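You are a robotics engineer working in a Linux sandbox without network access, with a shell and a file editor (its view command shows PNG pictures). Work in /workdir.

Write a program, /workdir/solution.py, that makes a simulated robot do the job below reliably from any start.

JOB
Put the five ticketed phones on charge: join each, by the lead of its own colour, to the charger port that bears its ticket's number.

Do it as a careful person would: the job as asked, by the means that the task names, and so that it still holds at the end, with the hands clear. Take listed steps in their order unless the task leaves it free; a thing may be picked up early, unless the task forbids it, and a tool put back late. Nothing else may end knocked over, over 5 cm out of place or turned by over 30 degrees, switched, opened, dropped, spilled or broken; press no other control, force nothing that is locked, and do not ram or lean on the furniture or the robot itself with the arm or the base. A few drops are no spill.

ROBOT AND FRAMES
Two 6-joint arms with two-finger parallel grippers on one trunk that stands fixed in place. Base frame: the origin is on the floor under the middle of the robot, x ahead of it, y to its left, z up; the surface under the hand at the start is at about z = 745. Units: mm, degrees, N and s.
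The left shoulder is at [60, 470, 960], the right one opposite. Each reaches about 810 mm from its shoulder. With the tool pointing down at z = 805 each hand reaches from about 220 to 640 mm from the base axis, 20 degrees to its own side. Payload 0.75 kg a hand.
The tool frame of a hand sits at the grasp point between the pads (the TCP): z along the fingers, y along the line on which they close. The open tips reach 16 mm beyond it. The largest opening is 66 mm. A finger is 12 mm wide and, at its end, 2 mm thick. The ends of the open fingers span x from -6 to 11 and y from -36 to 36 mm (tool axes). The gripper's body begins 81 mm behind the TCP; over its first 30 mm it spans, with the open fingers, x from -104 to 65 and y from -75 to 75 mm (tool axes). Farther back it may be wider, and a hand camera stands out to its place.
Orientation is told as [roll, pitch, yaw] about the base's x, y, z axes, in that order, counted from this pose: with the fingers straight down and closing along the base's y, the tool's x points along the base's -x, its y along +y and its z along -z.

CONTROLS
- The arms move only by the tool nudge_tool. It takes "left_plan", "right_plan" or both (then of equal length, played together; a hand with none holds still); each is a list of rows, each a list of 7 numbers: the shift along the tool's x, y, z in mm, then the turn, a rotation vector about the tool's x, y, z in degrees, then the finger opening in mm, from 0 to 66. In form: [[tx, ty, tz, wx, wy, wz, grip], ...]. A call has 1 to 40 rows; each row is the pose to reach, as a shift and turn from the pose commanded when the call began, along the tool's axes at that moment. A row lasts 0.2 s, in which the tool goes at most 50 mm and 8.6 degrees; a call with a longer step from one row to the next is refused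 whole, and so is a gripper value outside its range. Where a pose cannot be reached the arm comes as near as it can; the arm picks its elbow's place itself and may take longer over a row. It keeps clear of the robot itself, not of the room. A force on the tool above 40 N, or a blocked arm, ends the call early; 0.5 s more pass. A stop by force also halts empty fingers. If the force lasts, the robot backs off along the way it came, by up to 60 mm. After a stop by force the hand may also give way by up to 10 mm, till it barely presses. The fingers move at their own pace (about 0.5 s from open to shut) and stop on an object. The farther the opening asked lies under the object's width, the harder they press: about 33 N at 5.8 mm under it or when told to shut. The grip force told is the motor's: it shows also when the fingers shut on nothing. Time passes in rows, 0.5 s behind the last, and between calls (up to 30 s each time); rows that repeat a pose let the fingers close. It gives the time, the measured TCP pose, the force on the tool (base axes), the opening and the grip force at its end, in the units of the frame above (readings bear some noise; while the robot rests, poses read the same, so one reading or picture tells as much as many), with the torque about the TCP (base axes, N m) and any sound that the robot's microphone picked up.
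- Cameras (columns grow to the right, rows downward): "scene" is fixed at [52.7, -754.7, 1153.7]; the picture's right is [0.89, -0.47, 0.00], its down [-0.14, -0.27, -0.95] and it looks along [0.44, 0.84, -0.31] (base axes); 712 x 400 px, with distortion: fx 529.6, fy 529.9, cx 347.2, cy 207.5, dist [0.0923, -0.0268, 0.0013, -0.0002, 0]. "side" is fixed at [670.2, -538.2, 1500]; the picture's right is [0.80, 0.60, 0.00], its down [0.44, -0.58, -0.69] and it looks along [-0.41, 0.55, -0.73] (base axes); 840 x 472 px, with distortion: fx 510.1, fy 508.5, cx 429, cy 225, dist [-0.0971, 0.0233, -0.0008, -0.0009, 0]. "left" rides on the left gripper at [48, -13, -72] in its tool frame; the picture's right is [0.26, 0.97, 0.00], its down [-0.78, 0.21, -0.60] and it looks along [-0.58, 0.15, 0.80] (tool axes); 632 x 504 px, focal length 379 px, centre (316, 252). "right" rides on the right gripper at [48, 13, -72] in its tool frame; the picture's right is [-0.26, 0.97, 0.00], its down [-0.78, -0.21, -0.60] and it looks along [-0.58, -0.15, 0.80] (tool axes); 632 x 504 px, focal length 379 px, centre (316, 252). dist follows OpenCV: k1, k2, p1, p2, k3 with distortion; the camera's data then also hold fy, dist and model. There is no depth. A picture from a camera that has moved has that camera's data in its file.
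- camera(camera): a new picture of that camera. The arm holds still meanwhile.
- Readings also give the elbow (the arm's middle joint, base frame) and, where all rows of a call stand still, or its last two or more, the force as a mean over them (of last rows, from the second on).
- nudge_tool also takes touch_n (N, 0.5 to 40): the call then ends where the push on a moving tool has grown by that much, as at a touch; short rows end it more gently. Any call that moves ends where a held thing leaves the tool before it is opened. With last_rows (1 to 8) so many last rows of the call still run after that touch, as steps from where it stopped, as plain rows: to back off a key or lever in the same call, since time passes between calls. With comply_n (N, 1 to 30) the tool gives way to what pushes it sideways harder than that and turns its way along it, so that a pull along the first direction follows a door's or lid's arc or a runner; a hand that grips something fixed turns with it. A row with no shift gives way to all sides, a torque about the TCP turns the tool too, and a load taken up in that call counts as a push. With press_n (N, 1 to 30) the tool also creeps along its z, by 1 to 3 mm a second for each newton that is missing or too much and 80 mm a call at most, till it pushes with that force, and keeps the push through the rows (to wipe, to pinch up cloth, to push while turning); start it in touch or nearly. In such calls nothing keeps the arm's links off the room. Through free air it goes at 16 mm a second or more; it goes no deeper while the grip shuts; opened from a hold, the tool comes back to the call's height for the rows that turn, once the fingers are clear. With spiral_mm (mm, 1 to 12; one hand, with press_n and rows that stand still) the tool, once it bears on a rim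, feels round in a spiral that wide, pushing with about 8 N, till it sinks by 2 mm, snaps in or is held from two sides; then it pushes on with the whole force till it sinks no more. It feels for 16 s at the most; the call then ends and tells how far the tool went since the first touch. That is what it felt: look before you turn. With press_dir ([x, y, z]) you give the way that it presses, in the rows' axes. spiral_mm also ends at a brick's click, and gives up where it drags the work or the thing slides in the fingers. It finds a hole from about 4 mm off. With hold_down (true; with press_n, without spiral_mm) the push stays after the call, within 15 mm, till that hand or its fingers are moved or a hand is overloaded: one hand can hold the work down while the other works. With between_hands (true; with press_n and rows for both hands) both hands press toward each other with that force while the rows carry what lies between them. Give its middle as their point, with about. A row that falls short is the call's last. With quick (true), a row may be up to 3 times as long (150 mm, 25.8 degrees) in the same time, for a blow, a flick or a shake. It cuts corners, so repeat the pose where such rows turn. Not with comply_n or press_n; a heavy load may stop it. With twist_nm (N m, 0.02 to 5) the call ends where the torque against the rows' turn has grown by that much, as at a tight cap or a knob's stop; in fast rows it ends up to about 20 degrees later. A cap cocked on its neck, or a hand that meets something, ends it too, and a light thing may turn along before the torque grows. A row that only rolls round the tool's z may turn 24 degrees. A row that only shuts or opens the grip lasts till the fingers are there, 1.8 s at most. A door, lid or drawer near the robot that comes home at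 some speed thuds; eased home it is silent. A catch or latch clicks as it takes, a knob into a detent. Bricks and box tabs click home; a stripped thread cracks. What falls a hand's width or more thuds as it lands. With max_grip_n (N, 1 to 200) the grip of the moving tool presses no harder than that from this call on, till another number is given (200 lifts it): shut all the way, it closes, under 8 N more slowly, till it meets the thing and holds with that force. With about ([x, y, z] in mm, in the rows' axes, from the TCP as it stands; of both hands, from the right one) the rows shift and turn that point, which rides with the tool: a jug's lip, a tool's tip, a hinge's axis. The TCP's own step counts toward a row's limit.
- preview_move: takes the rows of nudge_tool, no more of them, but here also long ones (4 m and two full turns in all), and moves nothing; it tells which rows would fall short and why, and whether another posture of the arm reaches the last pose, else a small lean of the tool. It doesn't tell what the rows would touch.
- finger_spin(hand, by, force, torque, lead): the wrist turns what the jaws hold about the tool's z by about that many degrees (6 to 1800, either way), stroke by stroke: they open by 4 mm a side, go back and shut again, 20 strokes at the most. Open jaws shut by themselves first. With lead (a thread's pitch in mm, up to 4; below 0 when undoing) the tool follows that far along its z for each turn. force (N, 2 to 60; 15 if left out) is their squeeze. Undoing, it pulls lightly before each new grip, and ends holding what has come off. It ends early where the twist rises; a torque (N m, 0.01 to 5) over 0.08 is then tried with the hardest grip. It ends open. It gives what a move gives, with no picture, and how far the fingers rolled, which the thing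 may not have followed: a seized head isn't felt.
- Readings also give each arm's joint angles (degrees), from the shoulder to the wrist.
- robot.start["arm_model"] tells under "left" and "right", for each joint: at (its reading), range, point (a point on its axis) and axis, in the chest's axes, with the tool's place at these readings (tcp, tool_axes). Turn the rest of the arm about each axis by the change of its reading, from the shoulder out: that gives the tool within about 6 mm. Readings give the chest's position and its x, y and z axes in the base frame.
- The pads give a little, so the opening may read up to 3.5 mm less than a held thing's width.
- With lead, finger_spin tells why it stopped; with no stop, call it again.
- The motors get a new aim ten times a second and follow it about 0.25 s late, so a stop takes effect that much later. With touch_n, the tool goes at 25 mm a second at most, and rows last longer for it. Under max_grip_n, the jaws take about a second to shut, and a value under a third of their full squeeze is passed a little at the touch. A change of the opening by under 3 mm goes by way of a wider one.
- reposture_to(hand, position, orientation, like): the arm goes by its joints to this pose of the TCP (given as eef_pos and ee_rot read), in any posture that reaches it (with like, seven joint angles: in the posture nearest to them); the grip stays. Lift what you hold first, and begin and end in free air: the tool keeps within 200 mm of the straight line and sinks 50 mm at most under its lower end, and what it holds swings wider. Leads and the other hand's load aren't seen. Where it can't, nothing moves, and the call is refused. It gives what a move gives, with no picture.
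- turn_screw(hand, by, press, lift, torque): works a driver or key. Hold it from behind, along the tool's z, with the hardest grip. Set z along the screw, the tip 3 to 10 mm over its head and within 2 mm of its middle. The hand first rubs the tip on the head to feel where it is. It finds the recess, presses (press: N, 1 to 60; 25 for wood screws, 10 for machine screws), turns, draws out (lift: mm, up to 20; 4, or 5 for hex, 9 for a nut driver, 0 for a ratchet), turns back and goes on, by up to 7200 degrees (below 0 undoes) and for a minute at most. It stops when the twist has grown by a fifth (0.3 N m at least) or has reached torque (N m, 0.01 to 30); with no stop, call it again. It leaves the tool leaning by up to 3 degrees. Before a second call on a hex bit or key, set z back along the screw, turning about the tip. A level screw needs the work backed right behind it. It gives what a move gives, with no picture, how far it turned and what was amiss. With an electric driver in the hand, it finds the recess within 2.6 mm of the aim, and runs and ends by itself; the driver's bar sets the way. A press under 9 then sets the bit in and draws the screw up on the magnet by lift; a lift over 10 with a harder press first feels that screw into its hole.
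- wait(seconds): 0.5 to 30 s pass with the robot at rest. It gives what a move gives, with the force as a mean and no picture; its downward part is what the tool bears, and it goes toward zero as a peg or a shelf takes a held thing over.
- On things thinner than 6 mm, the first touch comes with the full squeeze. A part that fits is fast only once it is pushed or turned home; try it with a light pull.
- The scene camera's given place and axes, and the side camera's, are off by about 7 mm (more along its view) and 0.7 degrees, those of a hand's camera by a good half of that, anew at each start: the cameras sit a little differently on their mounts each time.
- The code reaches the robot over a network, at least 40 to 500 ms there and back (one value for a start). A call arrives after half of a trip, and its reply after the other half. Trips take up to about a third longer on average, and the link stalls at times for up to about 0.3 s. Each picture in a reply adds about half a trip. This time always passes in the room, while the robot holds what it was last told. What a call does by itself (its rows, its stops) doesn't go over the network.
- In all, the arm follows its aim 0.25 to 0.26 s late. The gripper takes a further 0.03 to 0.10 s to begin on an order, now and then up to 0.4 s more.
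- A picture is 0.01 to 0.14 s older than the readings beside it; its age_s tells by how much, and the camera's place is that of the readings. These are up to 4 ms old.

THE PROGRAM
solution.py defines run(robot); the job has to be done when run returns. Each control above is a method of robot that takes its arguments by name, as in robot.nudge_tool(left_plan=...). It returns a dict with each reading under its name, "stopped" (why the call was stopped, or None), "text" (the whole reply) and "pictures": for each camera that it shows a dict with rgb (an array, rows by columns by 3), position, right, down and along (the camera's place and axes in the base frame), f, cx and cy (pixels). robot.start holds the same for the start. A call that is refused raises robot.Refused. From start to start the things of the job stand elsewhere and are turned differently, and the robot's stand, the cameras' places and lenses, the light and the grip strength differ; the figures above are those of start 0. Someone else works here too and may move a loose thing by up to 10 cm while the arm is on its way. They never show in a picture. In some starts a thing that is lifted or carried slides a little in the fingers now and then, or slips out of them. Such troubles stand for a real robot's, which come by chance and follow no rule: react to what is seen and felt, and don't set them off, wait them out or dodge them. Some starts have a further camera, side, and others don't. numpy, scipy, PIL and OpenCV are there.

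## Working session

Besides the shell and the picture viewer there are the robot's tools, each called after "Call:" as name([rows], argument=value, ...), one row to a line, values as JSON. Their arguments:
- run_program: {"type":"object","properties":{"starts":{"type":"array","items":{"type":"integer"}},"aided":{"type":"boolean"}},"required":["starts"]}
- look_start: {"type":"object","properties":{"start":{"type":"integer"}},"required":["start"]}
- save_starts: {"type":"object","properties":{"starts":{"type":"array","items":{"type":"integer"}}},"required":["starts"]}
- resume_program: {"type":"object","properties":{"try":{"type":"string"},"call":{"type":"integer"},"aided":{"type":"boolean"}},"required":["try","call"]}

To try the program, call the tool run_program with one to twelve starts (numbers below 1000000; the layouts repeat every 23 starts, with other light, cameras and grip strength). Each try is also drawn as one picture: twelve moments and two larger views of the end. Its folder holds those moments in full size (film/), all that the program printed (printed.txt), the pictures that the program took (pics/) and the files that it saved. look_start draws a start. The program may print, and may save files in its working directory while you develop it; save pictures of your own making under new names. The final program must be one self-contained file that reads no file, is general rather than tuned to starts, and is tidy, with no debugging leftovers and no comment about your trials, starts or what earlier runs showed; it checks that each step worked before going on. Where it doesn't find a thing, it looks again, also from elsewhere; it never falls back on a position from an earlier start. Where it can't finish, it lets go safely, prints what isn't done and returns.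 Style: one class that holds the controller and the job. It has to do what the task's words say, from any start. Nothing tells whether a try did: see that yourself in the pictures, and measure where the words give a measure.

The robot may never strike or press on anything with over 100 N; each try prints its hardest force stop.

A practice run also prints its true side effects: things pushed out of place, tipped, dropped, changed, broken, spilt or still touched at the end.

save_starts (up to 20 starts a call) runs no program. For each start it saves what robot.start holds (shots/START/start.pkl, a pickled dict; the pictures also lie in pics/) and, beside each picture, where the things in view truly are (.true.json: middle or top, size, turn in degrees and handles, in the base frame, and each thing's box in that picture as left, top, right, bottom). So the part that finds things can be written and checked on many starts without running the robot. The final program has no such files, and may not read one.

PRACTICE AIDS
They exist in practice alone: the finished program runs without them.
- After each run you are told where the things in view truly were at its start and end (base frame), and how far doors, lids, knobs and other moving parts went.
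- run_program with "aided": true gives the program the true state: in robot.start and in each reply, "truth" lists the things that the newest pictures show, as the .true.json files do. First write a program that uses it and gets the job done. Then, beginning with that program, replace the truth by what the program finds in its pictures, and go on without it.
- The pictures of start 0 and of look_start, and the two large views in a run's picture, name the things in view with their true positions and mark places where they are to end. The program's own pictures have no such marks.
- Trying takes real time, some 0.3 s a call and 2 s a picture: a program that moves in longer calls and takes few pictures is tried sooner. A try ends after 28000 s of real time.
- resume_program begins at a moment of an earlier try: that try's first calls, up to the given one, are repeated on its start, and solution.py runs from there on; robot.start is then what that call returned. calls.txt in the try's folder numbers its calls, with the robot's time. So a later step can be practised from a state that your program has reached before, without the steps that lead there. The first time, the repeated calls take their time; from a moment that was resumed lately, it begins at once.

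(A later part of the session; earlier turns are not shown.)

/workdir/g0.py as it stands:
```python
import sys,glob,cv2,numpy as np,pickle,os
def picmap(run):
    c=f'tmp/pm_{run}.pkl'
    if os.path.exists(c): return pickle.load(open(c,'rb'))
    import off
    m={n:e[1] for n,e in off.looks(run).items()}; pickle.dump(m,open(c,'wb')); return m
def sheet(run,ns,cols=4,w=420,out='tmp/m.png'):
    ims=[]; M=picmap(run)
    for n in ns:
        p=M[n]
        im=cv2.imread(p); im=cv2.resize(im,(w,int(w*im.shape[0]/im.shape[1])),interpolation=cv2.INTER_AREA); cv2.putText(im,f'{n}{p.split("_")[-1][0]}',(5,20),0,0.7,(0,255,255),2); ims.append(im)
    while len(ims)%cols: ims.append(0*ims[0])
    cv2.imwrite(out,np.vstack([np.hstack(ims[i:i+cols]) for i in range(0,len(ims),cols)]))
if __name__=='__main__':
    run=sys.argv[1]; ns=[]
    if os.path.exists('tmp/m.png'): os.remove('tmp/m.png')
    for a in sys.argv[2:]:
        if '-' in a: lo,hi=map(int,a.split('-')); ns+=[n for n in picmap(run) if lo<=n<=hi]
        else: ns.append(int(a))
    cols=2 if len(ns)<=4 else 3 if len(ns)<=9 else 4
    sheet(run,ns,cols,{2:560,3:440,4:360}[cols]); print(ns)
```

```bash
cd /workdir && cp -r src tmp/src_018 && python k4.py 018 | cut -c1-175
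```

```text
== 018_start11
   144 large purple #1 SEATED r relay [-40, -146, 13] to [-175. -30. 0.] [ 0. 0. 45.7]  -> [-183.4  -26.7    4. ] yaw 79.0 tilt 90 z[0. 9.]
   206 small green #1 loose l relay [-107, 103, -9] to [-105. -160. 0.] [ 0. 0. -60.]  -> [-109.6 -158.6    5. ] yaw -60.0 tilt 87 z[0. 9.]
   332 small blue #1 loose l relay [-63, 203, 81] to [-225. 90. 0.] [ 0. 0. 48.9]  -> [-235.8   97.7    6. ] yaw 95.0 tilt 90 z[ 0. 11.]
   451 large yellow #1 loose r relay [-74, -275, 29] to [-165. 0. 0.] [ 0. 0. 60.]  -> [-163.7    2.8    4. ] yaw 67.0 tilt 90 z[0. 9.]
   519 small yellow #1 SEATED r relay [-81, -289, -59] to [-225. -60. 0.] [0. 0. 6.2]  -> [-223.7  -81.     4. ] yaw -53.0 tilt 90 z[0. 8.]
== 018_start12
   73 small red #1 SEATED r relay [-41, -54, 10] to [-115. 50. 0.] [ 0. 0. 40.8]  -> [-114.2   58.9    5. ] yaw 64.0 tilt 87 z[0. 9.]
   130 small green #1 loose l relay [-89, 95, -20] to [-115. 40. 0.] [ 0. 0. -23.6]  -> [-98.7  99.2   4. ] yaw -19.0 tilt 90 z[0. 8.]
   198 small green #2 loose l relay [-98, 100, -19] to [-105. -90. 0.] [ 0. 0. -60.]  -> [-107.6  -89.6    4. ] yaw -60.0 tilt 90 z[0. 8.]
   308 large yellow #1 loose r relay [-66, -274, 27] to [-205. -30. 0.] [ 0. 0. 60.]  -> [-206.3  -31.4    4. ] yaw 64.0 tilt 90 z[0. 9.]
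   327 large yellow #2 loose l relay [-206, -31, 65] to [-145. 50. 0.] [ 0. 0. 60.]  -> [-147.2   50.5    5. ] yaw 63.0 tilt 88 z[ 0. 10.]
   385 small yellow #1 SEATED r relay [-65, -289, -67] to [-225. -50. 0.] [0. 0. 1.5]  -> [-210.7  -77.5    4. ] yaw -75.0 tilt 90 z[0. 8.]
   516 small blue #1 loose l relay [-96, 56, 150] to [-205. 20. 0.] [ 0. 0. 45.]  -> [-218.7   34.8    9. ] yaw 188.0 tilt 58 z[-3. 22.]
   545 small blue #2 loose r relay [-216, 34, -164] to [-175. -60. 0.] [ 0. 0. -60.]  -> [-181.7  -53.5    7. ] yaw -75.0 tilt 90 z[ 0. 13.]
   565 small blue #3 loose r relay [-181, -53, -74] to [-205. -150. 0.] [ 0. 0. -60.]  -> [-211.  -141.8    8. ] yaw -90.0 tilt 80 z[-1. 18.]
   585 small blue #4 loose r direct [-209, -142, -87] to [-55. -80. 0.] [ 0. 0. -2.6]  -> [ -79.5 -155.9    7. ] yaw 14.0 tilt 90 z[ 0. 14.]
   610 small blue #5 loose r relay [-80, -155, 17] to [-115. 10. 0.] [ 0. 0. 60.]  -> [-120.7    0.1   13. ] yaw 44.0 tilt 79 z[ 3. 23.]
   631 small blue #6 loose r relay [-122, 3, 64] to [-225. 110. 0.] [ 0. 0. 60.]  -> [-190.3 -102.2    6. ] yaw -1.0 tilt 90 z[ 0. 13.]
   657 small blue #7 loose r relay [-190, -100, 9] to [-155. 60. 0.] [ 0. 0. 55.2]  -> [-167.3   51.5   10. ] yaw 105.0 tilt 102 z[ 0. 19.]
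   684 small blue #8 loose r relay [-158, 48, 31] to [-125. 40. 0.] [ 0. 0. 29.1]  -> [-140.2   46.7   13. ] yaw 91.0 tilt 106 z[ 2. 23.]
   707 small blue #9 loose r relay [-130, 42, 17] to [-165. -210. 0.] [ 0. 0. -54.7]  -> [-157.8 -175.1    6. ] yaw -21.0 tilt 90 z[ 0. 13.]
   753 large blue #1 loose l relay [-129, 169, 86] to [-225. 100. 0.] [ 0. 0. 60.]  -> [-230.1  104.4    5. ] yaw 84.0 tilt 90 z[0. 9.]
   731 small blue #10 loose r relay [-158, -175, -19] to [ -65. -160. 0.] [ 0. 0. -15.5]  -> [ -87.6 -137.3    6. ] yaw 139.0 tilt 90 z[ 0. 12.]
   816 small blue #11 SEATED r relay [-89, -139, 156] to [-115. -310. 0.] [ 0. 0. 60.]  -> [-117.5 -312.8   11. ] yaw 231.0 tilt 56 z[-4. 25.]
   859 small blue #12 SEATED r relay [-128, -283, -162] to [ -85. -330. 0.] [ 0. 0. -60.]  -> [ -90.1 -314.8    7. ] yaw -26.0 tilt 90 z[ 0. 15.]
   882 small blue #13 SEATED r direct [-91, -316, -29] to [-125. -360. 0.] [ 0. 0. -38.2]  -> [-100.  -351.7    7. ] yaw 37.0 tilt 90 z[ 0. 15.]
   902 small blue #14 SEATED r relay [-104, -351, 45] to [-175. -340. 0.] [ 0. 0. 57.2]  -> [-152.  -328.8    6. ] yaw -63.0 tilt 90 z[ 0. 13.]
   926 small blue #15 SEATED r relay [-160, -313, 119] to [-205. -310. 0.] [ 0. 0. 75.]  -> [-219.1 -272.3    7. ] yaw 202.0 tilt 90 z[ 0. 13.]
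   947 small blue #16 SEATED r relay [-203, -266, 21] to [ -45. -380. 0.] [ 0. 0. -11.]  -> [ -73.7 -362.2    7. ] yaw 181.0 tilt 90 z[ 0. 14.]
   968 small blue #17 SEATED r relay [-57, -362, 0] to [-225. -220. 0.] [ 0. 0. 41.]  -> [-243.2 -232.9    7. ] yaw 159.0 tilt 90 z[ 0. 14.]
   989 small blue #18 SEATED r relay [-227, -239, -21] to [-145. -260. 0.] [ 0. 0. -25.5]  -> [-163.8 -257.     7. ] yaw 153.0 tilt 90 z[ 0. 13.]
   1011 small blue #19 SEATED r relay [-149, -265, -28] to [ -65. -180. 0.] [ 0. 0. 12.7]  -> [ -93.8 -178.3    9. ] yaw 89.0 tilt 73 z[-2. 19.]
== 018_start13
   26 small green #1 loose l relay [-117, 39, 5] to [-155. -80. 0.] [ 0. 0. -28.2]  -> [-155.3  -79.1    4. ] yaw -28.0 tilt 88 z[0. 9.]
   126 large yellow #1 loose r relay [-77, -236, 39] to [-135. 20. 0.] [ 0. 0. 60.]  -> [-133.8   19.3    5. ] yaw 60.0 tilt 89 z[ 0. 10.]
   184 small yellow #1 SEATED r relay [-47, -276, -54] to [-175. 0. 0.] [ 0. 0. 24.6]  -> [-169.4   -8.6    4. ] yaw 9.0 tilt 90 z[0. 8.]
   361 large purple #1 SEATED r relay [-60, -135, 20] to [-185. -40. 0.] [ 0. 0. 46.7]  -> [-191.5  -39.7    4. ] yaw 80.0 tilt 90 z[0. 9.]
   418 small blue #1 loose l relay [-117, 157, 17] to [-175. -100. 0.] [ 0. 0. -56.2]  -> [-173.1 -102.3    4. ] yaw -56.0 tilt 90 z[0. 8.]
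== 018_start14
   26 small blue #1 loose l relay [-132, 214, -25] to [-215. -70. 0.] [ 0. 0. -60.]  -> [-214.8  -73.7    4. ] yaw -61.0 tilt 88 z[0. 9.]
   211 small green #1 loose l relay [-64, 133, 45] to [-105. -110. 0.] [ 0. 0. -23.7]  -> [-107.9 -112.7    6. ] yaw -62.0 tilt 77 z[-1. 13.]
   326 large yellow #1 loose r relay [-132, -271, 35] to [-225. -40. 0.] [ 0. 0. 45.]  -> [-226.   -36.2    4. ] yaw 54.0 tilt 90 z[0. 9.]
   389 small yellow #1 SEATED r relay [-117, -296, -75] to [-95. -60. 0.] [ 0. 0. -7.9]  -> [-95.3 -65.2   5. ] yaw -8.0 tilt 86 z[ 0. 10.]
   485 large purple #1 SEATED r relay [-60, -182, 6] to [-215. -90. 0.] [ 0. 0. 32.1]  -> [-217.5  -81.9    4. ] yaw 73.0 tilt 90 z[0. 9.]
   507 large purple #2 SEATED l relay [-216, -82, 74] to [-115. -30. 0.] [ 0. 0. 60.]  -> [-115.6  -32.8    5. ] yaw 59.0 tilt 85 z[-1. 11.]
   527 large purple #3 SEATED l relay [-115, -33, 60] to [-215. -60. 0.] [ 0. 0. 51.5]  -> [-218.4  -52.7    4. ] yaw 79.0 tilt 90 z[0. 9.]
== 018_start15
   103 small green #1 loose l relay [-99, 57, -10] to [-125. -270. 0.] [ 0. 0. -60.]  -> [-126.6 -268.6    5. ] yaw -60.0 tilt 85 z[-1. 10.]
   162 large green #1 SEATED l direct [-91, 115, 44] to [-75. 100. 0.] [ 0. 0. 38.8]  -> [-83.2 105.9   4. ] yaw 55.0 tilt 90 z[0. 9.]
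   229 large yellow #1 loose r relay [-56, -268, -31] to [-105. -60. 0.] [ 0. 0. 28.2]  -> [-105.3  -56.     5. ] yaw 56.0 tilt 87 z[-1. 10.]
   325 small purple #1 loose r relay [-123, -162, -77] to [-105. -270. 0.] [ 0. 0. -60.]  -> [-101.8 -261.3    6. ] yaw 61.0 tilt 90 z[ 0. 13.]
   353 small purple #2 loose r relay [-100, -262, 42] to [ -55. -350. 0.] [ 0. 0. 18.5]  -> [ -42.2 -345.     8. ] yaw -27.0 tilt 85 z[-1. 16.]
   374 small purple #3 loose r relay [-56, -337, 149] to [-185. -340. 0.] [ 0. 0. 60.]  -> [-201.9 -341.5    8. ] yaw -76.0 tilt 85 z[-1. 16.]
   394 small purple #4 loose r direct [-205, -324, 101] to [-225. -300. 0.] [ 0. 0. 60.]  -> [-226.5 -312.6    8. ] yaw 260.0 tilt 87 z[ 0. 16.]
   414 small purple #5 loose r direct [-222, -296, 77] to [-195. -270. 0.] [ 0. 0. 60.]  -> [-150.  -291.8    7. ] yaw 110.0 tilt 90 z[ 0. 15.]
   432 small purple #6 loose r direct [-147, -291, 107] to [-135. -280. 0.] [ 0. 0. 60.]  -> [-114.2 -302.3    4. ] yaw 85.0 tilt 90 z[0. 8.]
   449 small purple #7 loose r direct [-114, -303, 85] to [ -65. -300. 0.] [ 0. 0. 60.]  -> [ -69.  -300.8    5. ] yaw 70.0 tilt 90 z[ 0. 10.]
   466 small purple #8 loose r direct [-68, -301, 71] to [ -55. -270. 0.] [ 0. 0. 60.]  -> [ -52.  -276.8    5. ] yaw 70.0 tilt 90 z[ 0. 11.]
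   484 small purple #9 loose r direct [-51, -277, 72] to [ -45. -270. 0.] [ 0. 0. 60.]  -> [ -49.8 -273.3    7. ] yaw 61.0 tilt 90 z[ 0. 15.]
   518 large purple #1 loose l relay [-130, 22, 135] to [-155. 10. 0.] [ 0. 0. 60.]  -> [-160.5   16.1    5. ] yaw 107.0 tilt 83 z[-1. 12.]
   500 small purple #10 loose r direct [-48, -274, 61] to [-105. -330. 0.] [ 0. 0. 43.8]  -> [-104.1 -266.7    7. ] yaw 56.0 tilt 90 z[ 0. 14.]
   722 small purple #11 SEATED r direct [-104, -266, 58] to [-135. -230. 0.] [ 0. 0. 60.]  -> [-139.7 -240.9    7. ] yaw 44.0 tilt 90 z[ 0. 15.]
   741 small purple #12 SEATED r direct [-139, -242, 43] to [-175. -200. 0.] [ 0. 0. 54.6]  -> [-159.4 -223.6    7. ] yaw 30.0 tilt 90 z[ 0. 15.]
   757 small purple #13 SEATED r direct [-157, -224, 30] to [-205. -180. 0.] [ 0. 0. 40.5]  -> [-212.8 -188.9    7. ] yaw 21.0 tilt 90 z[ 0. 15.]
   774 small purple #14 SEATED r direct [-211, -189, 22] to [-225. -150. 0.] [ 0. 0. 32.7]  -> [-244.3 -196.5    7. ] yaw 3.0 tilt 90 z[ 0. 15.]
   799 small purple #15 SEATED r relay [-244, -198, 4] to [-215. -260. 0.] [ 0. 0. -31.5]  -> [-233.8 -248.3    8. ] yaw 237.0 tilt 73 z[-2. 18.]
== 018_start16
   26 small green #1 loose l relay [-41, 127, 22] to [-165. -90. 0.] [ 0. 0. -24.7]  -> [-163.7  -93.9    4. ] yaw -34.0 tilt 88 z[0. 9.]
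   218 large yellow #1 loose r relay [-74, -271, -27] to [-175. 20. 0.] [ 0. 0. 55.3]  -> [-179.5   20.3    5. ] yaw 80.0 tilt 84 z[-1. 12.]
   282 small yellow #1 SEATED r relay [-120, -272, -74] to [-55. -80. 0.] [ 0. 0. -19.2]  -> [-47.3 -81.3   5. ] yaw -2.0 tilt 83 z[-1. 11.]
   381 large purple #1 SEATED l relay [-85, -130, -52] to [-155. -120. 0.] [ 0. 0. -58.9]  -> [-186.6  -67.8    9. ] yaw 59.0 tilt 90 z[ 0. 18.]
   457 small purple #1 loose r relay [-45, -269, -82] to [-115. -270. 0.] [ 0. 0. -60.]  -> [-121.6 -261.6    4. ] yaw 107.0 tilt 90 z[0. 8.]
   409 large purple #2 SEATED l relay [-194, -80, -120] to [-225. -80. 0.] [ 0. 0. -60.]  -> [-168.6  -72.4    8. ] yaw 4.0 tilt 90 z[ 0. 17.]
   511 large purple #3 SEATED l relay [-170, -78, -40] to [-125. -170. 0.] [ 0. 0. -60.]  -> [ -86.2 -101.2    4. ] yaw 255.0 tilt 90 z[0. 9.]
   845 large purple #4 SEATED l direct [-81, -99, -80] to [-155. -60. 0.] [ 0. 0. -60.]  -> [-166.4  -75.7    9. ] yaw 246.0 tilt 90 z[ 0. 17.]
   868 large purple #5 SEATED l relay [-163, -76, -90] to [-225. -190. 0.] [ 0. 0. -60.]  -> [-260.6 -111.7    9. ] yaw 141.0 tilt 90 z[ 0. 19.]
   893 large purple #6 SEATED l relay [-249, -124, -40] to [-175. -30. 0.] [ 0. 0. -11.4]  -> [-190.7  -43.6    9. ] yaw 95.0 tilt 90 z[ 0. 18.]
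   945 large purple #7 SEATED l relay [-190, -61, -86] to [-225. -140. 0.] [ 0. 0. -60.]  -> [-223.   -86.8    9. ] yaw 104.0 tilt 90 z[ 0. 19.]
   970 large purple #8 SEATED l relay [-217, -102, -76] to [-105. -140. 0.] [ 0. 0. -60.]  -> [-120.  -148.9    4. ] yaw -69.0 tilt 90 z[0. 9.]
== 018_start17
   139 large purple #1 SEATED r relay [-52, -143, 20] to [-175. -30. 0.] [ 0. 0. 51.8]  -> [-179.4  -28.7    4. ] yaw 79.0 tilt 90 z[0. 9.]
   243 small red #1 SEATED l relay [-10, 80, 26] to [-105. 170. 0.] [ 0. 0. 52.5]  -> [-107.4  184.9    4. ] yaw 128.0 tilt 90 z[0. 8.]
   206 small green #1 loose l relay [-70, 74, 2] to [-165. -80. 0.] [ 0. 0. -41.9]  -> [-126.3    7.4    5. ] yaw -40.0 tilt 85 z[-1. 10.]
   302 small green #2 loose l relay [-126, 8, -40] to [-105. -160. 0.] [ 0. 0. -60.]  -> [-106.7 -152.5    6. ] yaw -75.0 tilt 77 z[-2. 13.]
   417 small blue #1 loose l relay [-23, 256, -13] to [-185. -90. 0.] [ 0. 0. -60.]  -> [-189.7  -90.5    4. ] yaw -75.0 tilt 90 z[0. 8.]
   527 large yellow #1 loose r relay [-58, -316, 2] to [-195. -20. 0.] [ 0. 0. 60.]  -> [-196.   -18.1    4. ] yaw 69.0 tilt 90 z[0. 9.]
   589 small yellow #1 SEATED r relay [-90, -304, -63] to [-225. -50. 0.] [0. 0. 8.4]  -> [-220.6  -82.6    4. ] yaw -60.0 tilt 90 z[0. 8.]
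== 018_start18
   104 small green #1 loose l relay [-60, 94, -13] to [-175. -100. 0.] [ 0. 0. -75.]  -> [-174.8  -83.3    4. ] yaw 251.0 tilt 90 z[0. 8.]
   124 small green #2 loose r relay [-174, -83, -108] to [-115. -240. 0.] [ 0. 0. -60.]  -> [-114.2 -238.9    4. ] yaw -64.0 tilt 87 z[0. 9.]
   232 large yellow #1 loose r relay [-46, -286, 2] to [-125. -40. 0.] [ 0. 0. 60.]  -> [-124.8  -40.7    5. ] yaw 60.0 tilt 89 z[ 0. 10.]
   297 small yellow #1 SEATED r relay [-69, -280, -68] to [-215. -50. 0.] [ 0. 0. -2.8]  -> [-211.3  -83.6    4. ] yaw -49.0 tilt 90 z[0. 8.]
== 018_start19
   187 small green #1 loose l relay [-36, 96, 6] to [-175. -100. 0.] [ 0. 0. -50.6]  -> [-184.3  -93.7    6. ] yaw 268.0 tilt 78 z[-1. 13.]
   321 large yellow #1 loose r relay [-122, -231, 20] to [-215. -30. 0.] [ 0. 0. 60.]  -> [-213.8  -31.7    4. ] yaw 60.0 tilt 90 z[0. 9.]
   387 small yellow #1 SEATED r relay [-111, -278, -73] to [-205. -190. 0.] [ 0. 0. -46.7]  -> [-213.9 -198.7    4. ] yaw -83.0 tilt 90 z[0. 8.]
   532 small blue #1 loose l relay [-69, 242, 24] to [-185. -90. 0.] [ 0. 0. -60.]  -> [-186.3  -89.9    4. ] yaw -65.0 tilt 90 z[0. 8.]
== 018_start20
   106 small green #1 loose l relay [-42, 41, -23] to [-155. -50. 0.] [ 0. 0. -48.2]  -> [-160.2  -49.7    6. ] yaw -85.0 tilt 75 z[-2. 14.]
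   126 small green #2 loose r direct [-160, -50, -90] to [-225. -40. 0.] [ 0. 0. -60.]  -> [-231.1  -41.7    6. ] yaw 263.0 tilt 89 z[ 0. 11.]
   215 large yellow #1 loose r relay [-105, -270, -1] to [-215. 20. 0.] [ 0. 0. 60.]  -> [-215.2   21.5    4. ] yaw 63.0 tilt 90 z[0. 9.]
   272 small yellow #1 SEATED r relay [-121, -289, -78] to [-155. -50. 0.] [ 0. 0. -10.4]  -> [-152.9  -62.1    4. ] yaw -36.0 tilt 90 z[0. 8.]
   412 small blue #1 loose l relay [-126, 199, 33] to [-175. -10. 0.] [ 0. 0. -26.9]  -> [-175.3  -11.1    4. ] yaw -28.0 tilt 90 z[0. 8.]
   471 large blue #1 SEATED l relay [-182, 212, 77] to [-85. 10. 0.] [ 0. 0. 18.3]  -> [-86.1  14.    5. ] yaw 21.0 tilt 84 z[-1. 12.]
== 018_start21
   26 small blue #1 loose l relay [-112, 186, -31] to [-145. -80. 0.] [ 0. 0. -60.]  -> [-143.8  -83.7    4. ] yaw -61.0 tilt 90 z[0. 8.]
   246 large purple #1 SEATED r relay [-75, -149, 33] to [-145. -10. 0.] [ 0. 0. 60.]  -> [-148.2  -10.5    5. ] yaw 63.0 tilt 87 z[ 0. 10.]
   305 small green #1 loose l relay [-18, 139, 40] to [-105. -190. 0.] [ 0. 0. -53.2]  -> [-113.8 -184.7    6. ] yaw -82.0 tilt 76 z[-2. 14.]
   407 large yellow #1 loose r relay [-42, -322, -4] to [-185. -10. 0.] [ 0. 0. 60.]  -> [-188.   -10.1    4. ] yaw 69.0 tilt 90 z[0. 9.]
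   467 small yellow #1 SEATED r relay [-78, -309, -66] to [-205. -40. 0.] [ 0. 0. 11.]  -> [-197.7  -24.2    6. ] yaw 19.0 tilt 90 z[ 0. 13.]
   486 small yellow #2 SEATED l relay [-198, -28, -14] to [-175. -200. 0.] [ 0. 0. -60.]  -> [-158.7 -175.2   10. ] yaw 181.0 tilt 79 z[ 0. 20.]
   530 small yellow #3 SEATED r relay [-153, -176, -148] to [-225. -50. 0.] [ 0. 0. -60.]  -> [-212.3  -51.3    6. ] yaw -72.0 tilt 90 z[ 0. 13.]
   552 small yellow #4 SEATED l relay [-219, -37, 124] to [-225. -20. 0.] [ 0. 0. 60.]  -> [-233.4  -32.4    6. ] yaw -73.0 tilt 90 z[ 0. 13.]
   576 small yellow #5 SEATED l relay [-241, -19, 129] to [-145. 140. 0.] [ 0. 0. 60.]  -> [-193.7  127.9    8. ] yaw 115.0 tilt 84 z[-1. 17.]
   599 small yellow #6 SEATED l relay [-197, 126, 135] to [-105. 230. 0.] [ 0. 0. 60.]  -> [-109.3  221.7    7. ] yaw 92.0 tilt 90 z[ 0. 14.]
   622 small yellow #7 SEATED l relay [-109, 222, 90] to [-115. 330. 0.] [ 0. 0. 60.]  -> [-119.9  315.7    7. ] yaw 62.0 tilt 90 z[ 0. 15.]
   644 small yellow #8 SEATED l relay [-118, 316, 63] to [-175. 340. 0.] [ 0. 0. 60.]  -> [-172.7  318.8    7. ] yaw 188.0 tilt 66 z[-3. 17.]
   666 small yellow #9 SEATED l relay [-171, 319, -171] to [-185. 250. 0.] [ 0. 0. -60.]  -> [-202.   255.2    7. ] yaw 270.0 tilt 65 z[-3. 17.]
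   691 small yellow #10 SEATED l direct [-202, 256, -96] to [-145. 260. 0.] [ 0. 0. -60.]  -> [-177.   275.2    7. ] yaw 243.0 tilt 65 z[-3. 17.]
   712 small yellow #11 SEATED l direct [-177, 276, -119] to [-45. 100. 0.] [ 0. 0. -8.]  -> [-83.6 125.6   9. ] yaw 60.0 tilt 73 z[-2. 19.]
   741 small yellow #12 SEATED l relay [-84, 112, -40] to [-135. 20. 0.] [ 0. 0. -60.]  -> [-137.6   38.4    7. ] yaw 122.0 tilt 90 z[ 0. 13.]
   764 small yellow #13 SEATED l direct [-126, 23, -56] to [-175. 0. 0.] [ 0. 0. -60.]  -> [-179.6    7.8   10. ] yaw 168.0 tilt 50 z[-3. 23.]
   784 small yellow #14 SEATED l relay [-181, 7, 171] to [-225. 100. 0.] [ 0. 0. 60.]  -> [-193.6   79.1    4. ] yaw -52.0 tilt 90 z[0. 8.]
   806 small yellow #15 SEATED l relay [-203, 93, 129] to [-45. 160. 0.] [ 0. 0. 60.]  -> [-43.7 146.9   9. ] yaw -44.0 tilt 67 z[-3. 21.]
   829 small yellow #16 SEATED l relay [-44, 159, 44] to [-225. -160. 0.] [ 0. 0. -43.5]  -> [-211.1 -135.5    8. ] yaw -48.0 tilt 76 z[-2. 18.]
   852 small yellow #17 SEATED l relay [-222, -134, -142] to [-225. -50. 0.] [ 0. 0. -60.]  -> [-190.9   -8.8    7. ] yaw 69.0 tilt 90 z[ 0. 14.]
== 018_start22
   132 small green #1 loose l relay [-71, 103, -11] to [-145. -120. 0.] [ 0. 0. -60.]  -> [-150.1  -99.5    4. ] yaw 256.0 tilt 90 z[0. 8.]
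   153 small green #2 loose r relay [-149, -99, -104] to [-195. -120. 0.] [ 0. 0. -60.]  -> [-196.3 -106.1    4. ] yaw 248.0 tilt 90 z[0. 8.]
   253 large yellow #1 loose r relay [-121, -267, 14] to [-195. -20. 0.] [ 0. 0. 60.]  -> [-194.9  -20.6    4. ] yaw 61.0 tilt 90 z[0. 9.]
   318 small yellow #1 SEATED r relay [-199, -253, -73] to [ -85. -110. 0.] [ 0. 0. -32.4]  -> [ -87.7 -112.9    4. ] yaw -34.0 tilt 90 z[0. 8.]
   431 large purple #1 SEATED r relay [-9, -162, -30] to [-225. -190. 0.] [ 0. 0. -42.6]  -> [-227.5 -205.4    6. ] yaw 220.0 tilt 76 z[-2. 15.]
   449 large purple #2 SEATED r relay [-226, -206, -145] to [-225. -90. 0.] [ 0. 0. -60.]  -> [-245.6  -95.3    9. ] yaw 219.0 tilt 90 z[ 0. 19.]
   485 large purple #3 SEATED l relay [-231, -113, -142] to [-215. -60. 0.] [ 0. 0. -45.]  -> [-220.5  -65.8    8. ] yaw 58.0 tilt 90 z[ 0. 17.]
   508 large purple #4 SEATED l relay [-229, -80, -123] to [-225. -110. 0.] [ 0. 0. -60.]  -> [-234.2 -102.7    9. ] yaw 78.0 tilt 90 z[ 0. 17.]
   534 large purple #5 SEATED l relay [-237, -119, -102] to [-95. -80. 0.] [ 0. 0. -60.]  -> [-99.8 -71.7   9. ] yaw 60.0 tilt 90 z[ 0. 18.]
   558 large purple #6 SEATED l relay [-107, -87, -120] to [-205. -50. 0.] [ 0. 0. -60.]  -> [-219.   -53.2    8. ] yaw 54.0 tilt 90 z[ 0. 17.]
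   584 large purple #7 SEATED l relay [-229, -67, -124] to [-225. -120. 0.] [ 0. 0. -60.]  -> [-205.6 -109.6   10. ] yaw 87.0 tilt 90 z[ 0. 19.]
   608 large purple #8 SEATED l relay [-209, -126, -97] to [-185. -150. 0.] [ 0. 0. -60.]  -> [-197.9 -135.8   10. ] yaw 103.0 tilt 90 z[ 0. 19.]
   683 small blue #1 loose l relay [-43, 259, -20] to [-215. -80. 0.] [ 0. 0. -60.]  -> [-218.2  -81.6    4. ] yaw -78.0 tilt 90 z[0. 8.]
   658 large purple #9 SEATED l relay [-194, -152, -78] to [ -45. -100. 0.] [ 0. 0. -60.]  -> [ -61.2 -104.8    8. ] yaw 248.0 tilt 90 z[ 0. 17.]
   789 large purple #10 SEATED r relay [-63, -105, -126] to [-85. -30. 0.] [ 0. 0. -45.]  -> [-70.6 -43.8  16. ] yaw 8.0 tilt 44 z[-3. 35.]
```

```bash
cd /workdir && ls runs/018_start12/film | head -20; python g0.py 018_start12 880-1015
```

```text
00_0s.png
01_54s.png
02_126s.png
03_207s.png
04_328s.png
05_510s.png
06_789s.png
07_977s.png
08_1211s.png
09_1496s.png
10_1842s.png
11_2219s.png
[884, 886, 888, 897, 904, 906, 908, 910, 919, 928, 930, 932, 934, 942, 949, 951, 953, 955, 964, 970, 972, 974, 976, 985, 991, 993, 995, 997, 1007, 1013, 1015]
```

View /workdir/runs/018_start12/film.png

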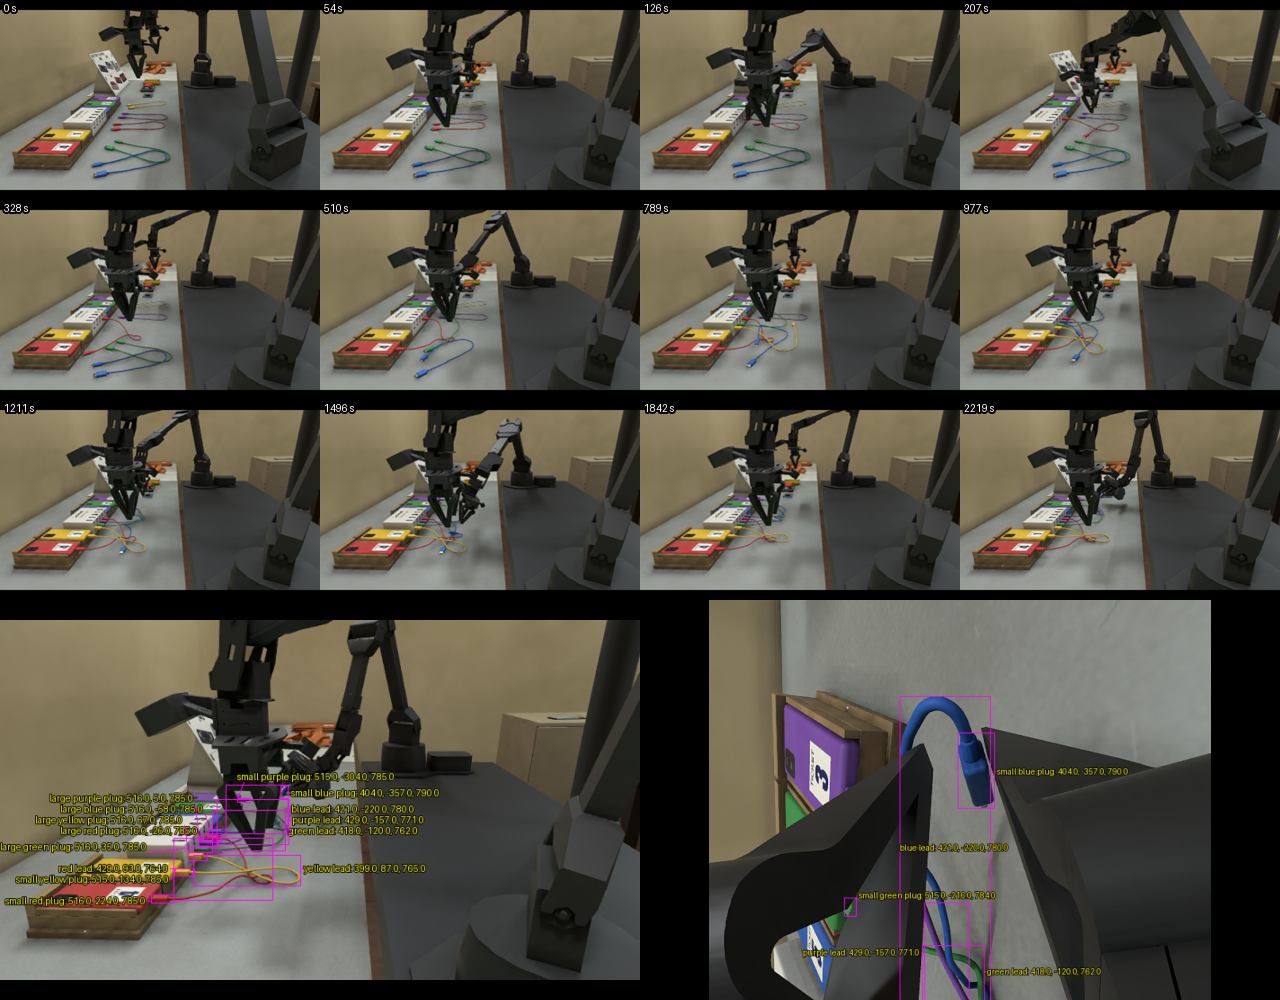

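```bash
cd /workdir && python g0.py 018_start12 567 587 612 659 733 818 884 904 928 949 970 991
```

```text
Traceback (most recent call last):
  File "/workdir/g0.py", line 21, in <module>
    sheet(run,ns,cols,{2:560,3:440,4:360}[cols]); print(ns)
    ~~~~~^^^^^^^^^^^^^^^^^^^^^^^^^^^^^^^^^^^^^^^
  File "/workdir/g0.py", line 10, in sheet
    p=M[n]
      ~^^^
KeyError: 659
```

View /workdir/tmp/m.png

```text
The path /workdir/tmp/m.png does not exist. Please provide a valid path.
```

```bash
cd /workdir && cat > m2.py <<'E'
# the looks just before each "found" of a plug
import re,sys,g0
run,name=sys.argv[1:3]; lo,hi=(map(int,sys.argv[3].split('-')) if len(sys.argv)>3 else (0,1e9)); ns=[]; last=None
for l in open(f'runs/{run}/notes.txt'):
    m=re.match(r'  #(\d+) look',l)
    if m: last=int(m[1])
    if l.startswith(' found '+name) and lo<=last<=hi: ns.append(last); print(last,l[7:150].strip())
ns=ns[:12]; cols=2 if len(ns)<=4 else 3
g0.sheet(run,ns,cols,{2:560,3:440}[cols])
E
python m2.py 018_start12 "small blue" 510-960
```

```text
526 small blue [-95.5  55.7   1.6] [  1.4  33.4 149.7] TRUE [-98.4  55.6  10. ] yaw 148.0 tilt 52 z[-3. 22.]
548 small blue [-216.5   34.5    4.3] [   0.1    0.2 -164.2] TRUE [-218.7   34.8    9. ] yaw 188.0 tilt 58 z[-3. 22.]
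567 small blue [-180.7  -53.4    5.6] [ 87.5  -0.9 -74.5] TRUE [-181.7  -53.5    7. ] yaw -75.0 tilt 90 z[ 0. 13.]
587 small blue [-209.1 -142.1    4.8] [ -0.4  -1.  -87.2] TRUE [-211.  -141.8    8. ] yaw -90.0 tilt 80 z[-1. 18.]
614 small blue [ -80.1 -154.9    7.1] [89.8 -3.8 16.9] TRUE [ -79.5 -155.9    7. ] yaw 14.0 tilt 90 z[ 0. 14.]
635 small blue [-122.1    3.    12.9] [90.3 -5.4 63.9] TRUE [-120.7    0.1   13. ] yaw 44.0 tilt 79 z[ 3. 23.]
667 small blue [-190.3 -100.5    8.2] [90.4 -5.5  9. ] TRUE [-190.3 -102.2    6. ] yaw -1.0 tilt 90 z[ 0. 13.]
690 small blue [-158.    47.6    6.4] [89.  10.2 31.3] TRUE [-167.3   51.5   10. ] yaw 105.0 tilt 102 z[ 0. 19.]
713 small blue [-130.5   42.    12.2] [ 90.7 -17.1  16.7] TRUE [-140.2   46.7   13. ] yaw 91.0 tilt 106 z[ 2. 23.]
735 small blue [-157.9 -174.9    5.8] [ 88.5   1.6 -19.3] TRUE [-157.8 -175.1    6. ] yaw -21.0 tilt 90 z[ 0. 13.]
820 small blue [ -89.3 -139.3    8.6] [ 89.2  -3.9 156.1] TRUE [ -87.6 -137.3    6. ] yaw 139.0 tilt 90 z[ 0. 12.]
845 small blue [-116.6 -309.2    4.2] [  -0.3    2.8 -159. ] TRUE [-117.5 -312.8   11. ] yaw 231.0 tilt 56 z[-4. 25.]
863 small blue [-128.4 -283.3    5.5] [   0.    -4.6 -161.6] TRUE [-126.7 -288.9   11. ] yaw 245.0 tilt 61 z[-3. 25.]
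886 small blue [ -91.2 -315.9   12.7] [ -1.8 -17.4 -28.9] TRUE [ -90.1 -314.8    7. ] yaw -26.0 tilt 90 z[ 0. 15.]
906 small blue [-104.  -351.1   18.7] [ 90.5 -19.9  45.2] TRUE [-100.  -351.7    7. ] yaw 37.0 tilt 90 z[ 0. 15.]
930 small blue [-159.6 -313.4    5.7] [ 87.6  -2.1 119.1] TRUE [-152.  -328.8    6. ] yaw -63.0 tilt 90 z[ 0. 13.]
951 small blue [-203.1 -266.    10.1] [ 90.4 -10.   21.1] TRUE [-219.1 -272.3    7. ] yaw 202.0 tilt 90 z[ 0. 13.]
```

View /workdir/tmp/m.png

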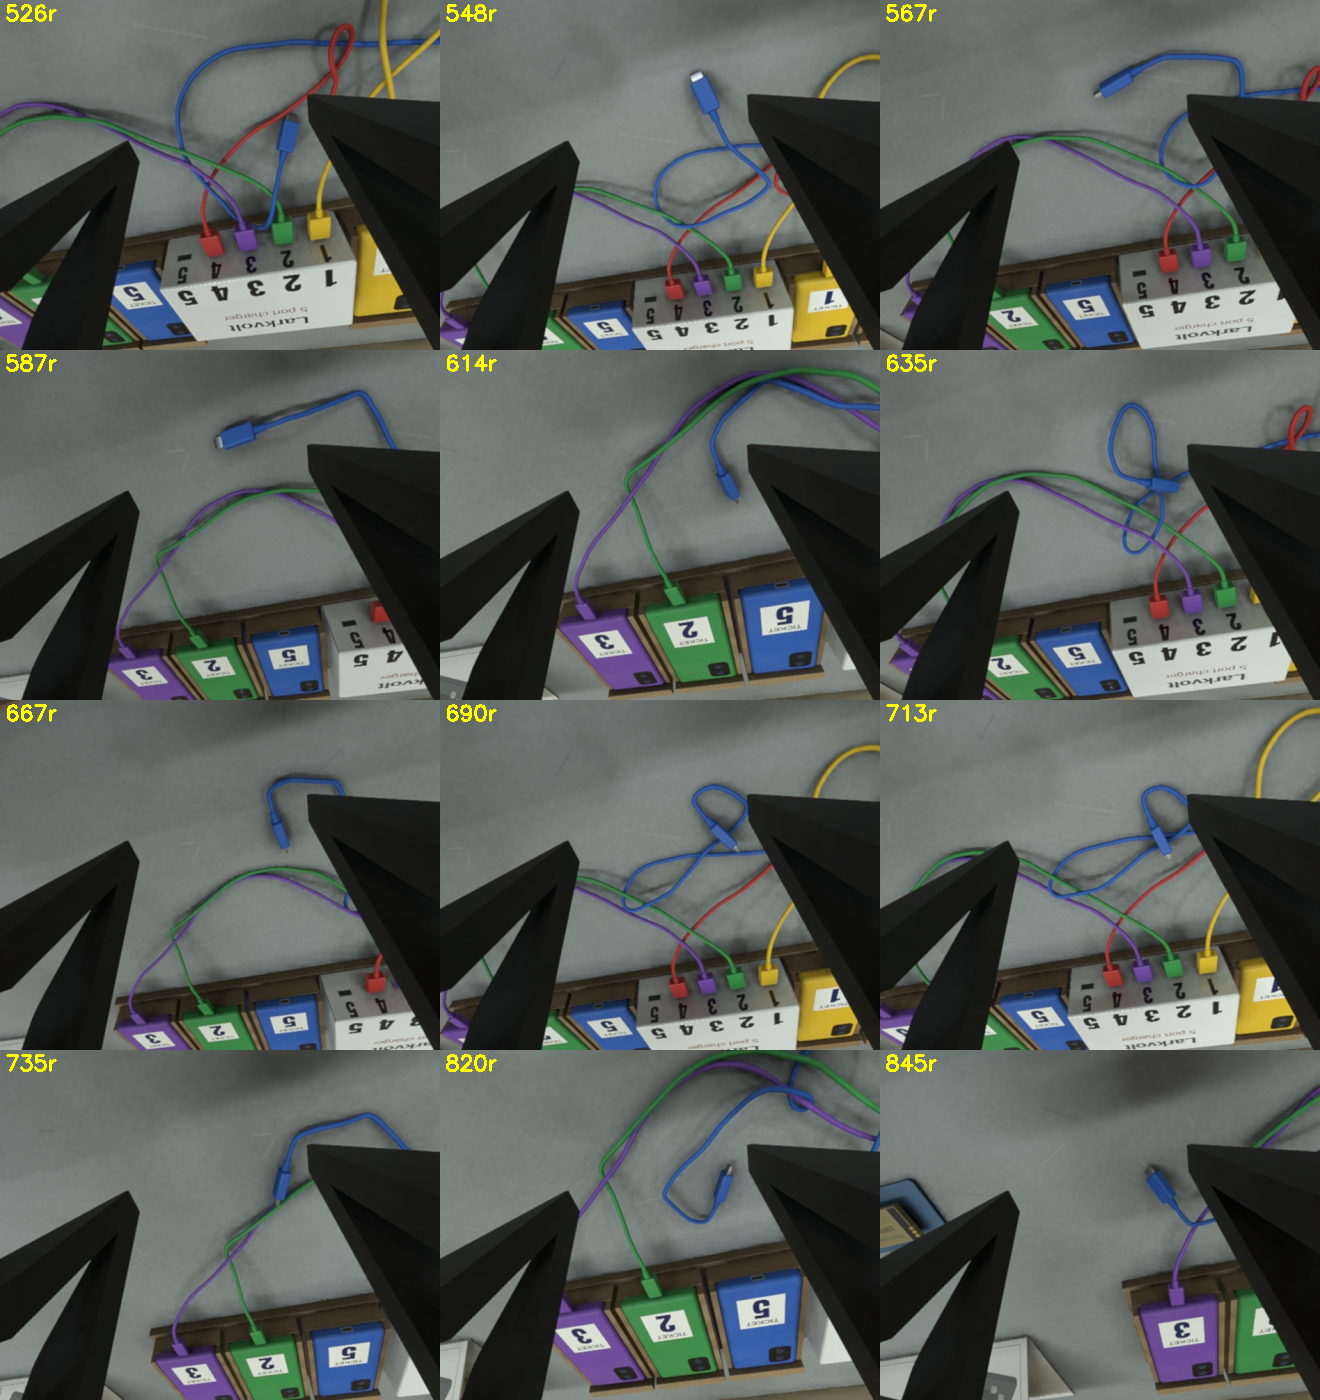

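```bash
cd /workdir && grep -E "ORDER|SETBACK|TRIED| leg | spot | found |INSPECTED|heard|^CK" runs/018_start16/notes.txt | sed 's/cpu.*//; s/  */ /g' | cut -c1-140 | awk '/CK 38[0-9]/{p=1} p' | head -90; python m2.py 018_start16 "large purple"
```

```text
CK 381 t691 ADVANCE large purple
 found large purple [ -85.3 -130. 16. ] [ 89.6 -21.6 -51.7] TRUE [ -95.9 -115.9 8. ] yaw 134.0 tilt 90 z[ 0. 17.]
 leg left relay cost 10.7 grip 7.7 [-24.7 0. 12.9] [ 0. -33. 0.] 22.855062773853767 body 
 leg left relay cost 9.8 grip 6.8 [-21.7 0. 12.9] [ 0. -33. 0.] 22.855062773853767 body 
 spot [-115. -160. 0.] [ 0. 0. -60.] 
SETBACK large purple RuntimeError('something else came up with it')
 spot [-155. -120. 0.] [ 0. 0. -58.9] 
TRIED large purple False t762
CK 409 t762 ADVANCE large purple
 found large purple [-194. -80.5 8.4] [ 90.1 11. -119.8] TRUE [-186.6 -67.8 9. ] yaw 59.0 tilt 90 z[ 0. 18.]
 leg left relay cost 5.7 grip 2.7 [-14.9 0. 12.6] [ 0. -33. 0.] 22.77058451351367 body 
 leg left relay cost 3.6 grip 0.6 [-14.9 0. 12.6] [ 0. -33. 0.] 22.77058451351367 body 
 spot [-225. -100. 0.] [ 0. 0. -60.] 
 spot [-225. -80. 0.] [ 0. 0. -60.] 
 heard 434 ['heard: pop']
CK 437 t835 INSPECT
INSPECTED ['large purple', 'small purple', 'large blue', 'small blue']
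TRIED large purple False t871
CK 457 t871 ADVANCE small purple
 found small purple [ -45. -269.2 3.4] [ 0.4 -0.5 -81.9] TRUE [ -48.5 -252.4 4. ] yaw 100.0 tilt 90 z[0. 8.]
 leg right relay cost 3.7 grip 0.7 [-8.5 0. 14.5] [0. 0. 0.] 26.238987410074152 body 
 spot [-105. -270. 0.] [ 0. 0. -60.] 
 spot [-115. -270. 0.] [ 0. 0. -60.] 
TRIED small purple False t910
CK 476 t910 ADVANCE small purple
 found small purple [-115.8 -278.2 3.5] [ 0.2 -0.5 -74.1] TRUE [-121.6 -261.6 4. ] yaw 107.0 tilt 90 z[0. 8.]
 leg right direct cost 0.2 grip 0.1 [-17.8 0. 17. ] [ 0. -33. 0.] 26.213598529296917 body 
 heard 508 ['heard: snap']
TRIED small purple True t966
CK 511 t966 ADVANCE large purple
 found large purple [-169.8 -78.2 7.8] [ 90.4 0.8 -40.1] TRUE [-168.6 -72.4 8. ] yaw 4.0 tilt 90 z[ 0. 17.]
 leg left relay cost 4.7 grip 1.7 [-14.8 0. 12.4] [ 0. -33. 0.] 22.856426239329487 body 
 spot [-125. -170. 0.] [ 0. 0. -60.] 
 spot None 
 spot [-125. -170. 0.] [ 0. 0. -60.] 
 heard 533 ['heard: pop']
CK 537 t1058 INSPECT
INSPECTED ['large purple', 'small purple', 'large blue', 'small blue']
TRIED large purple False t1095
CK 557 t1095 ADVANCE small purple
 found small purple [-104.9 -143.1 3.5] [ 0.5 -0.2 -41.8] TRUE [-118.5 -132.1 4. ] yaw 138.0 tilt 90 z[0. 8.]
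 leg right direct cost 5.6 grip 5.5 [-17.7 0. 16.9] [ 0. -33. 0.] 26.244207221133394 body 
 leg right direct cost 6.0 grip 5.8 [-14.7 0. 16.9] [ 0. -33. 0.] 26.244207221133394 body 
 heard 580 ['heard: pop, pop']
 heard 604 ['heard: snap']
CK 607 t1176 INSPECT
INSPECTED ['large purple', 'large green', 'small green', 'large blue', 'small blue']
TRIED small purple True t1211
CK 630 t1211 ADVANCE small green
 found small green [ -20.5 -261.7 3.7] [ 0.2 1.2 166.6] TRUE [ -9.3 -261.2 9. ] yaw -1.0 tilt 58 z[-3. 22.]
SETBACK small green RuntimeError('no hand reaches it')
TRIED small green False t1224
CK 634 t1224 ADVANCE small green
 found small green [ -23.4 -260.5 3.5] [ -0.4 12.3 171.3] TRUE [ -9.3 -261.2 9. ] yaw -1.0 tilt 58 z[-3. 22.]
SETBACK small green RuntimeError('no hand reaches it')
TRIED small green False t1236
CK 639 t1236 ADVANCE small green
 found small green [ -22.9 -260.9 2.1] [ 2. 37.5 172. ] TRUE [ -9.3 -261.2 9. ] yaw -1.0 tilt 58 z[-3. 22.]
SETBACK small green RuntimeError('no hand reaches it')
TRIED small green False t1249
CK 644 t1249 ADVANCE small green
 found small green [ -24. -260.7 3.8] [ 0.5 27.3 171.3] TRUE [ -9.3 -261.2 9. ] yaw -1.0 tilt 58 z[-3. 22.]
SETBACK small green RuntimeError('no hand reaches it')
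TRIED small green False t1261
CK 649 t1261 ADVANCE small green
 found small green [ -22.4 -261. 2. ] [ 1.9 45.3 171.1] TRUE [ -9.3 -261.2 9. ] yaw -1.0 tilt 58 z[-3. 22.]
SETBACK small green RuntimeError('no hand reaches it')
TRIED small green False t1274
CK 654 t1274 ADVANCE small green
 found small green [ -23.2 -260.7 3.2] [ 2.3 41.9 171. ] TRUE [ -9.3 -261.2 9. ] yaw -1.0 tilt 58 z[-3. 22.]
SETBACK small green RuntimeError('no hand reaches it')
TRIED small green False t1286
CK 659 t1286 ADVANCE small green
 found small green [ -24.2 -260.5 6.7] [ -0.2 3.8 172.2] TRUE [ -9.3 -261.2 9. ] yaw -1.0 tilt 58 z[-3. 22.]
SETBACK small green RuntimeError('no hand reaches it')
TRIED small green False t1299
CK 664 t1299 ADVANCE small green
 found small green [ -24.6 -260.5 6.8] [ 0.1 7.2 171.9] TRUE [ -9.3 -261.2 9. ] yaw -1.0 tilt 58 z[-3. 22.]
SETBACK small green RuntimeError('no hand reaches it')
TRIED small green False t1312
CK 669 t1312 ADVANCE large green
SETBACK large green RuntimeError('it was not found')
TRIED large green False t1438
CK 711 t1438 ADVANCE large green
 found large green [-61.9 12.9 7.2] [ 0. 0. 70.] TRUE [-60.3 10.3 10. ] yaw 48.0 tilt 64 z[-3. 24.]
 leg left relay cost 13.0 grip 10.0 [-2. 0. 14.] [0. 0. 0.] 30.699999999999996 body 
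 leg left relay cost 12.4 grip 9.4 [-2. 0. 14.] [0. 0. 0.] 30.699999999999996 body 
 spot [-115. 40. 0.] [ 0. 0. 60.] 
 heard 795 ['heard: snap']
TRIED large green True t1647
386 large purple [ -85.3 -130.    16. ] [ 89.6 -21.6 -51.7] TRUE [ -95.9 -115.9    8. ] yaw 134.0 tilt 90 z[ 0. 17.]
414 large purple [-194.   -80.5    8.4] [  90.1   11.  -119.8] TRUE [-186.6  -67.8    9. ] yaw 59.0 tilt 90 z[ 0. 18.]
516 large purple [-169.8  -78.2    7.8] [ 90.4   0.8 -40.1] TRUE [-168.6  -72.4    8. ] yaw 4.0 tilt 90 z[ 0. 17.]
829 large purple [ -85.2 -101.2    4.5] [   0.3    1.4 -103.5] TRUE [ -86.2 -101.2    4. ] yaw 255.0 tilt 90 z[0. 9.]
850 large purple [-81.1 -98.8   5.2] [  0.2  -2.9 -80.5] TRUE [-81.5 -99.3   4. ] yaw -80.0 tilt 90 z[0. 9.]
872 large purple [-162.8  -75.9    7.9] [ 89.3  -0.1 -90.2] TRUE [-166.4  -75.7    9. ] yaw 246.0 tilt 90 z[ 0. 17.]
926 large purple [-248.6 -123.7    9.9] [ 90.2  -1.9 -39.9] TRUE [-260.6 -111.7    9. ] yaw 141.0 tilt 90 z[ 0. 19.]
949 large purple [-189.8  -60.6    9.1] [ 90.6  -5.2 -86.3] TRUE [-190.7  -43.6    9. ] yaw 95.0 tilt 90 z[ 0. 18.]
976 large purple [-217.3 -102.5    9.2] [ 90.3   0.6 -75.7] TRUE [-223.   -86.8    9. ] yaw 104.0 tilt 90 z[ 0. 19.]
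1002 large purple [-119.7 -148.8    4.7] [  0.9  -4.2 -70.4] TRUE [-120.  -148.9    4. ] yaw -69.0 tilt 90 z[0. 9.]
```

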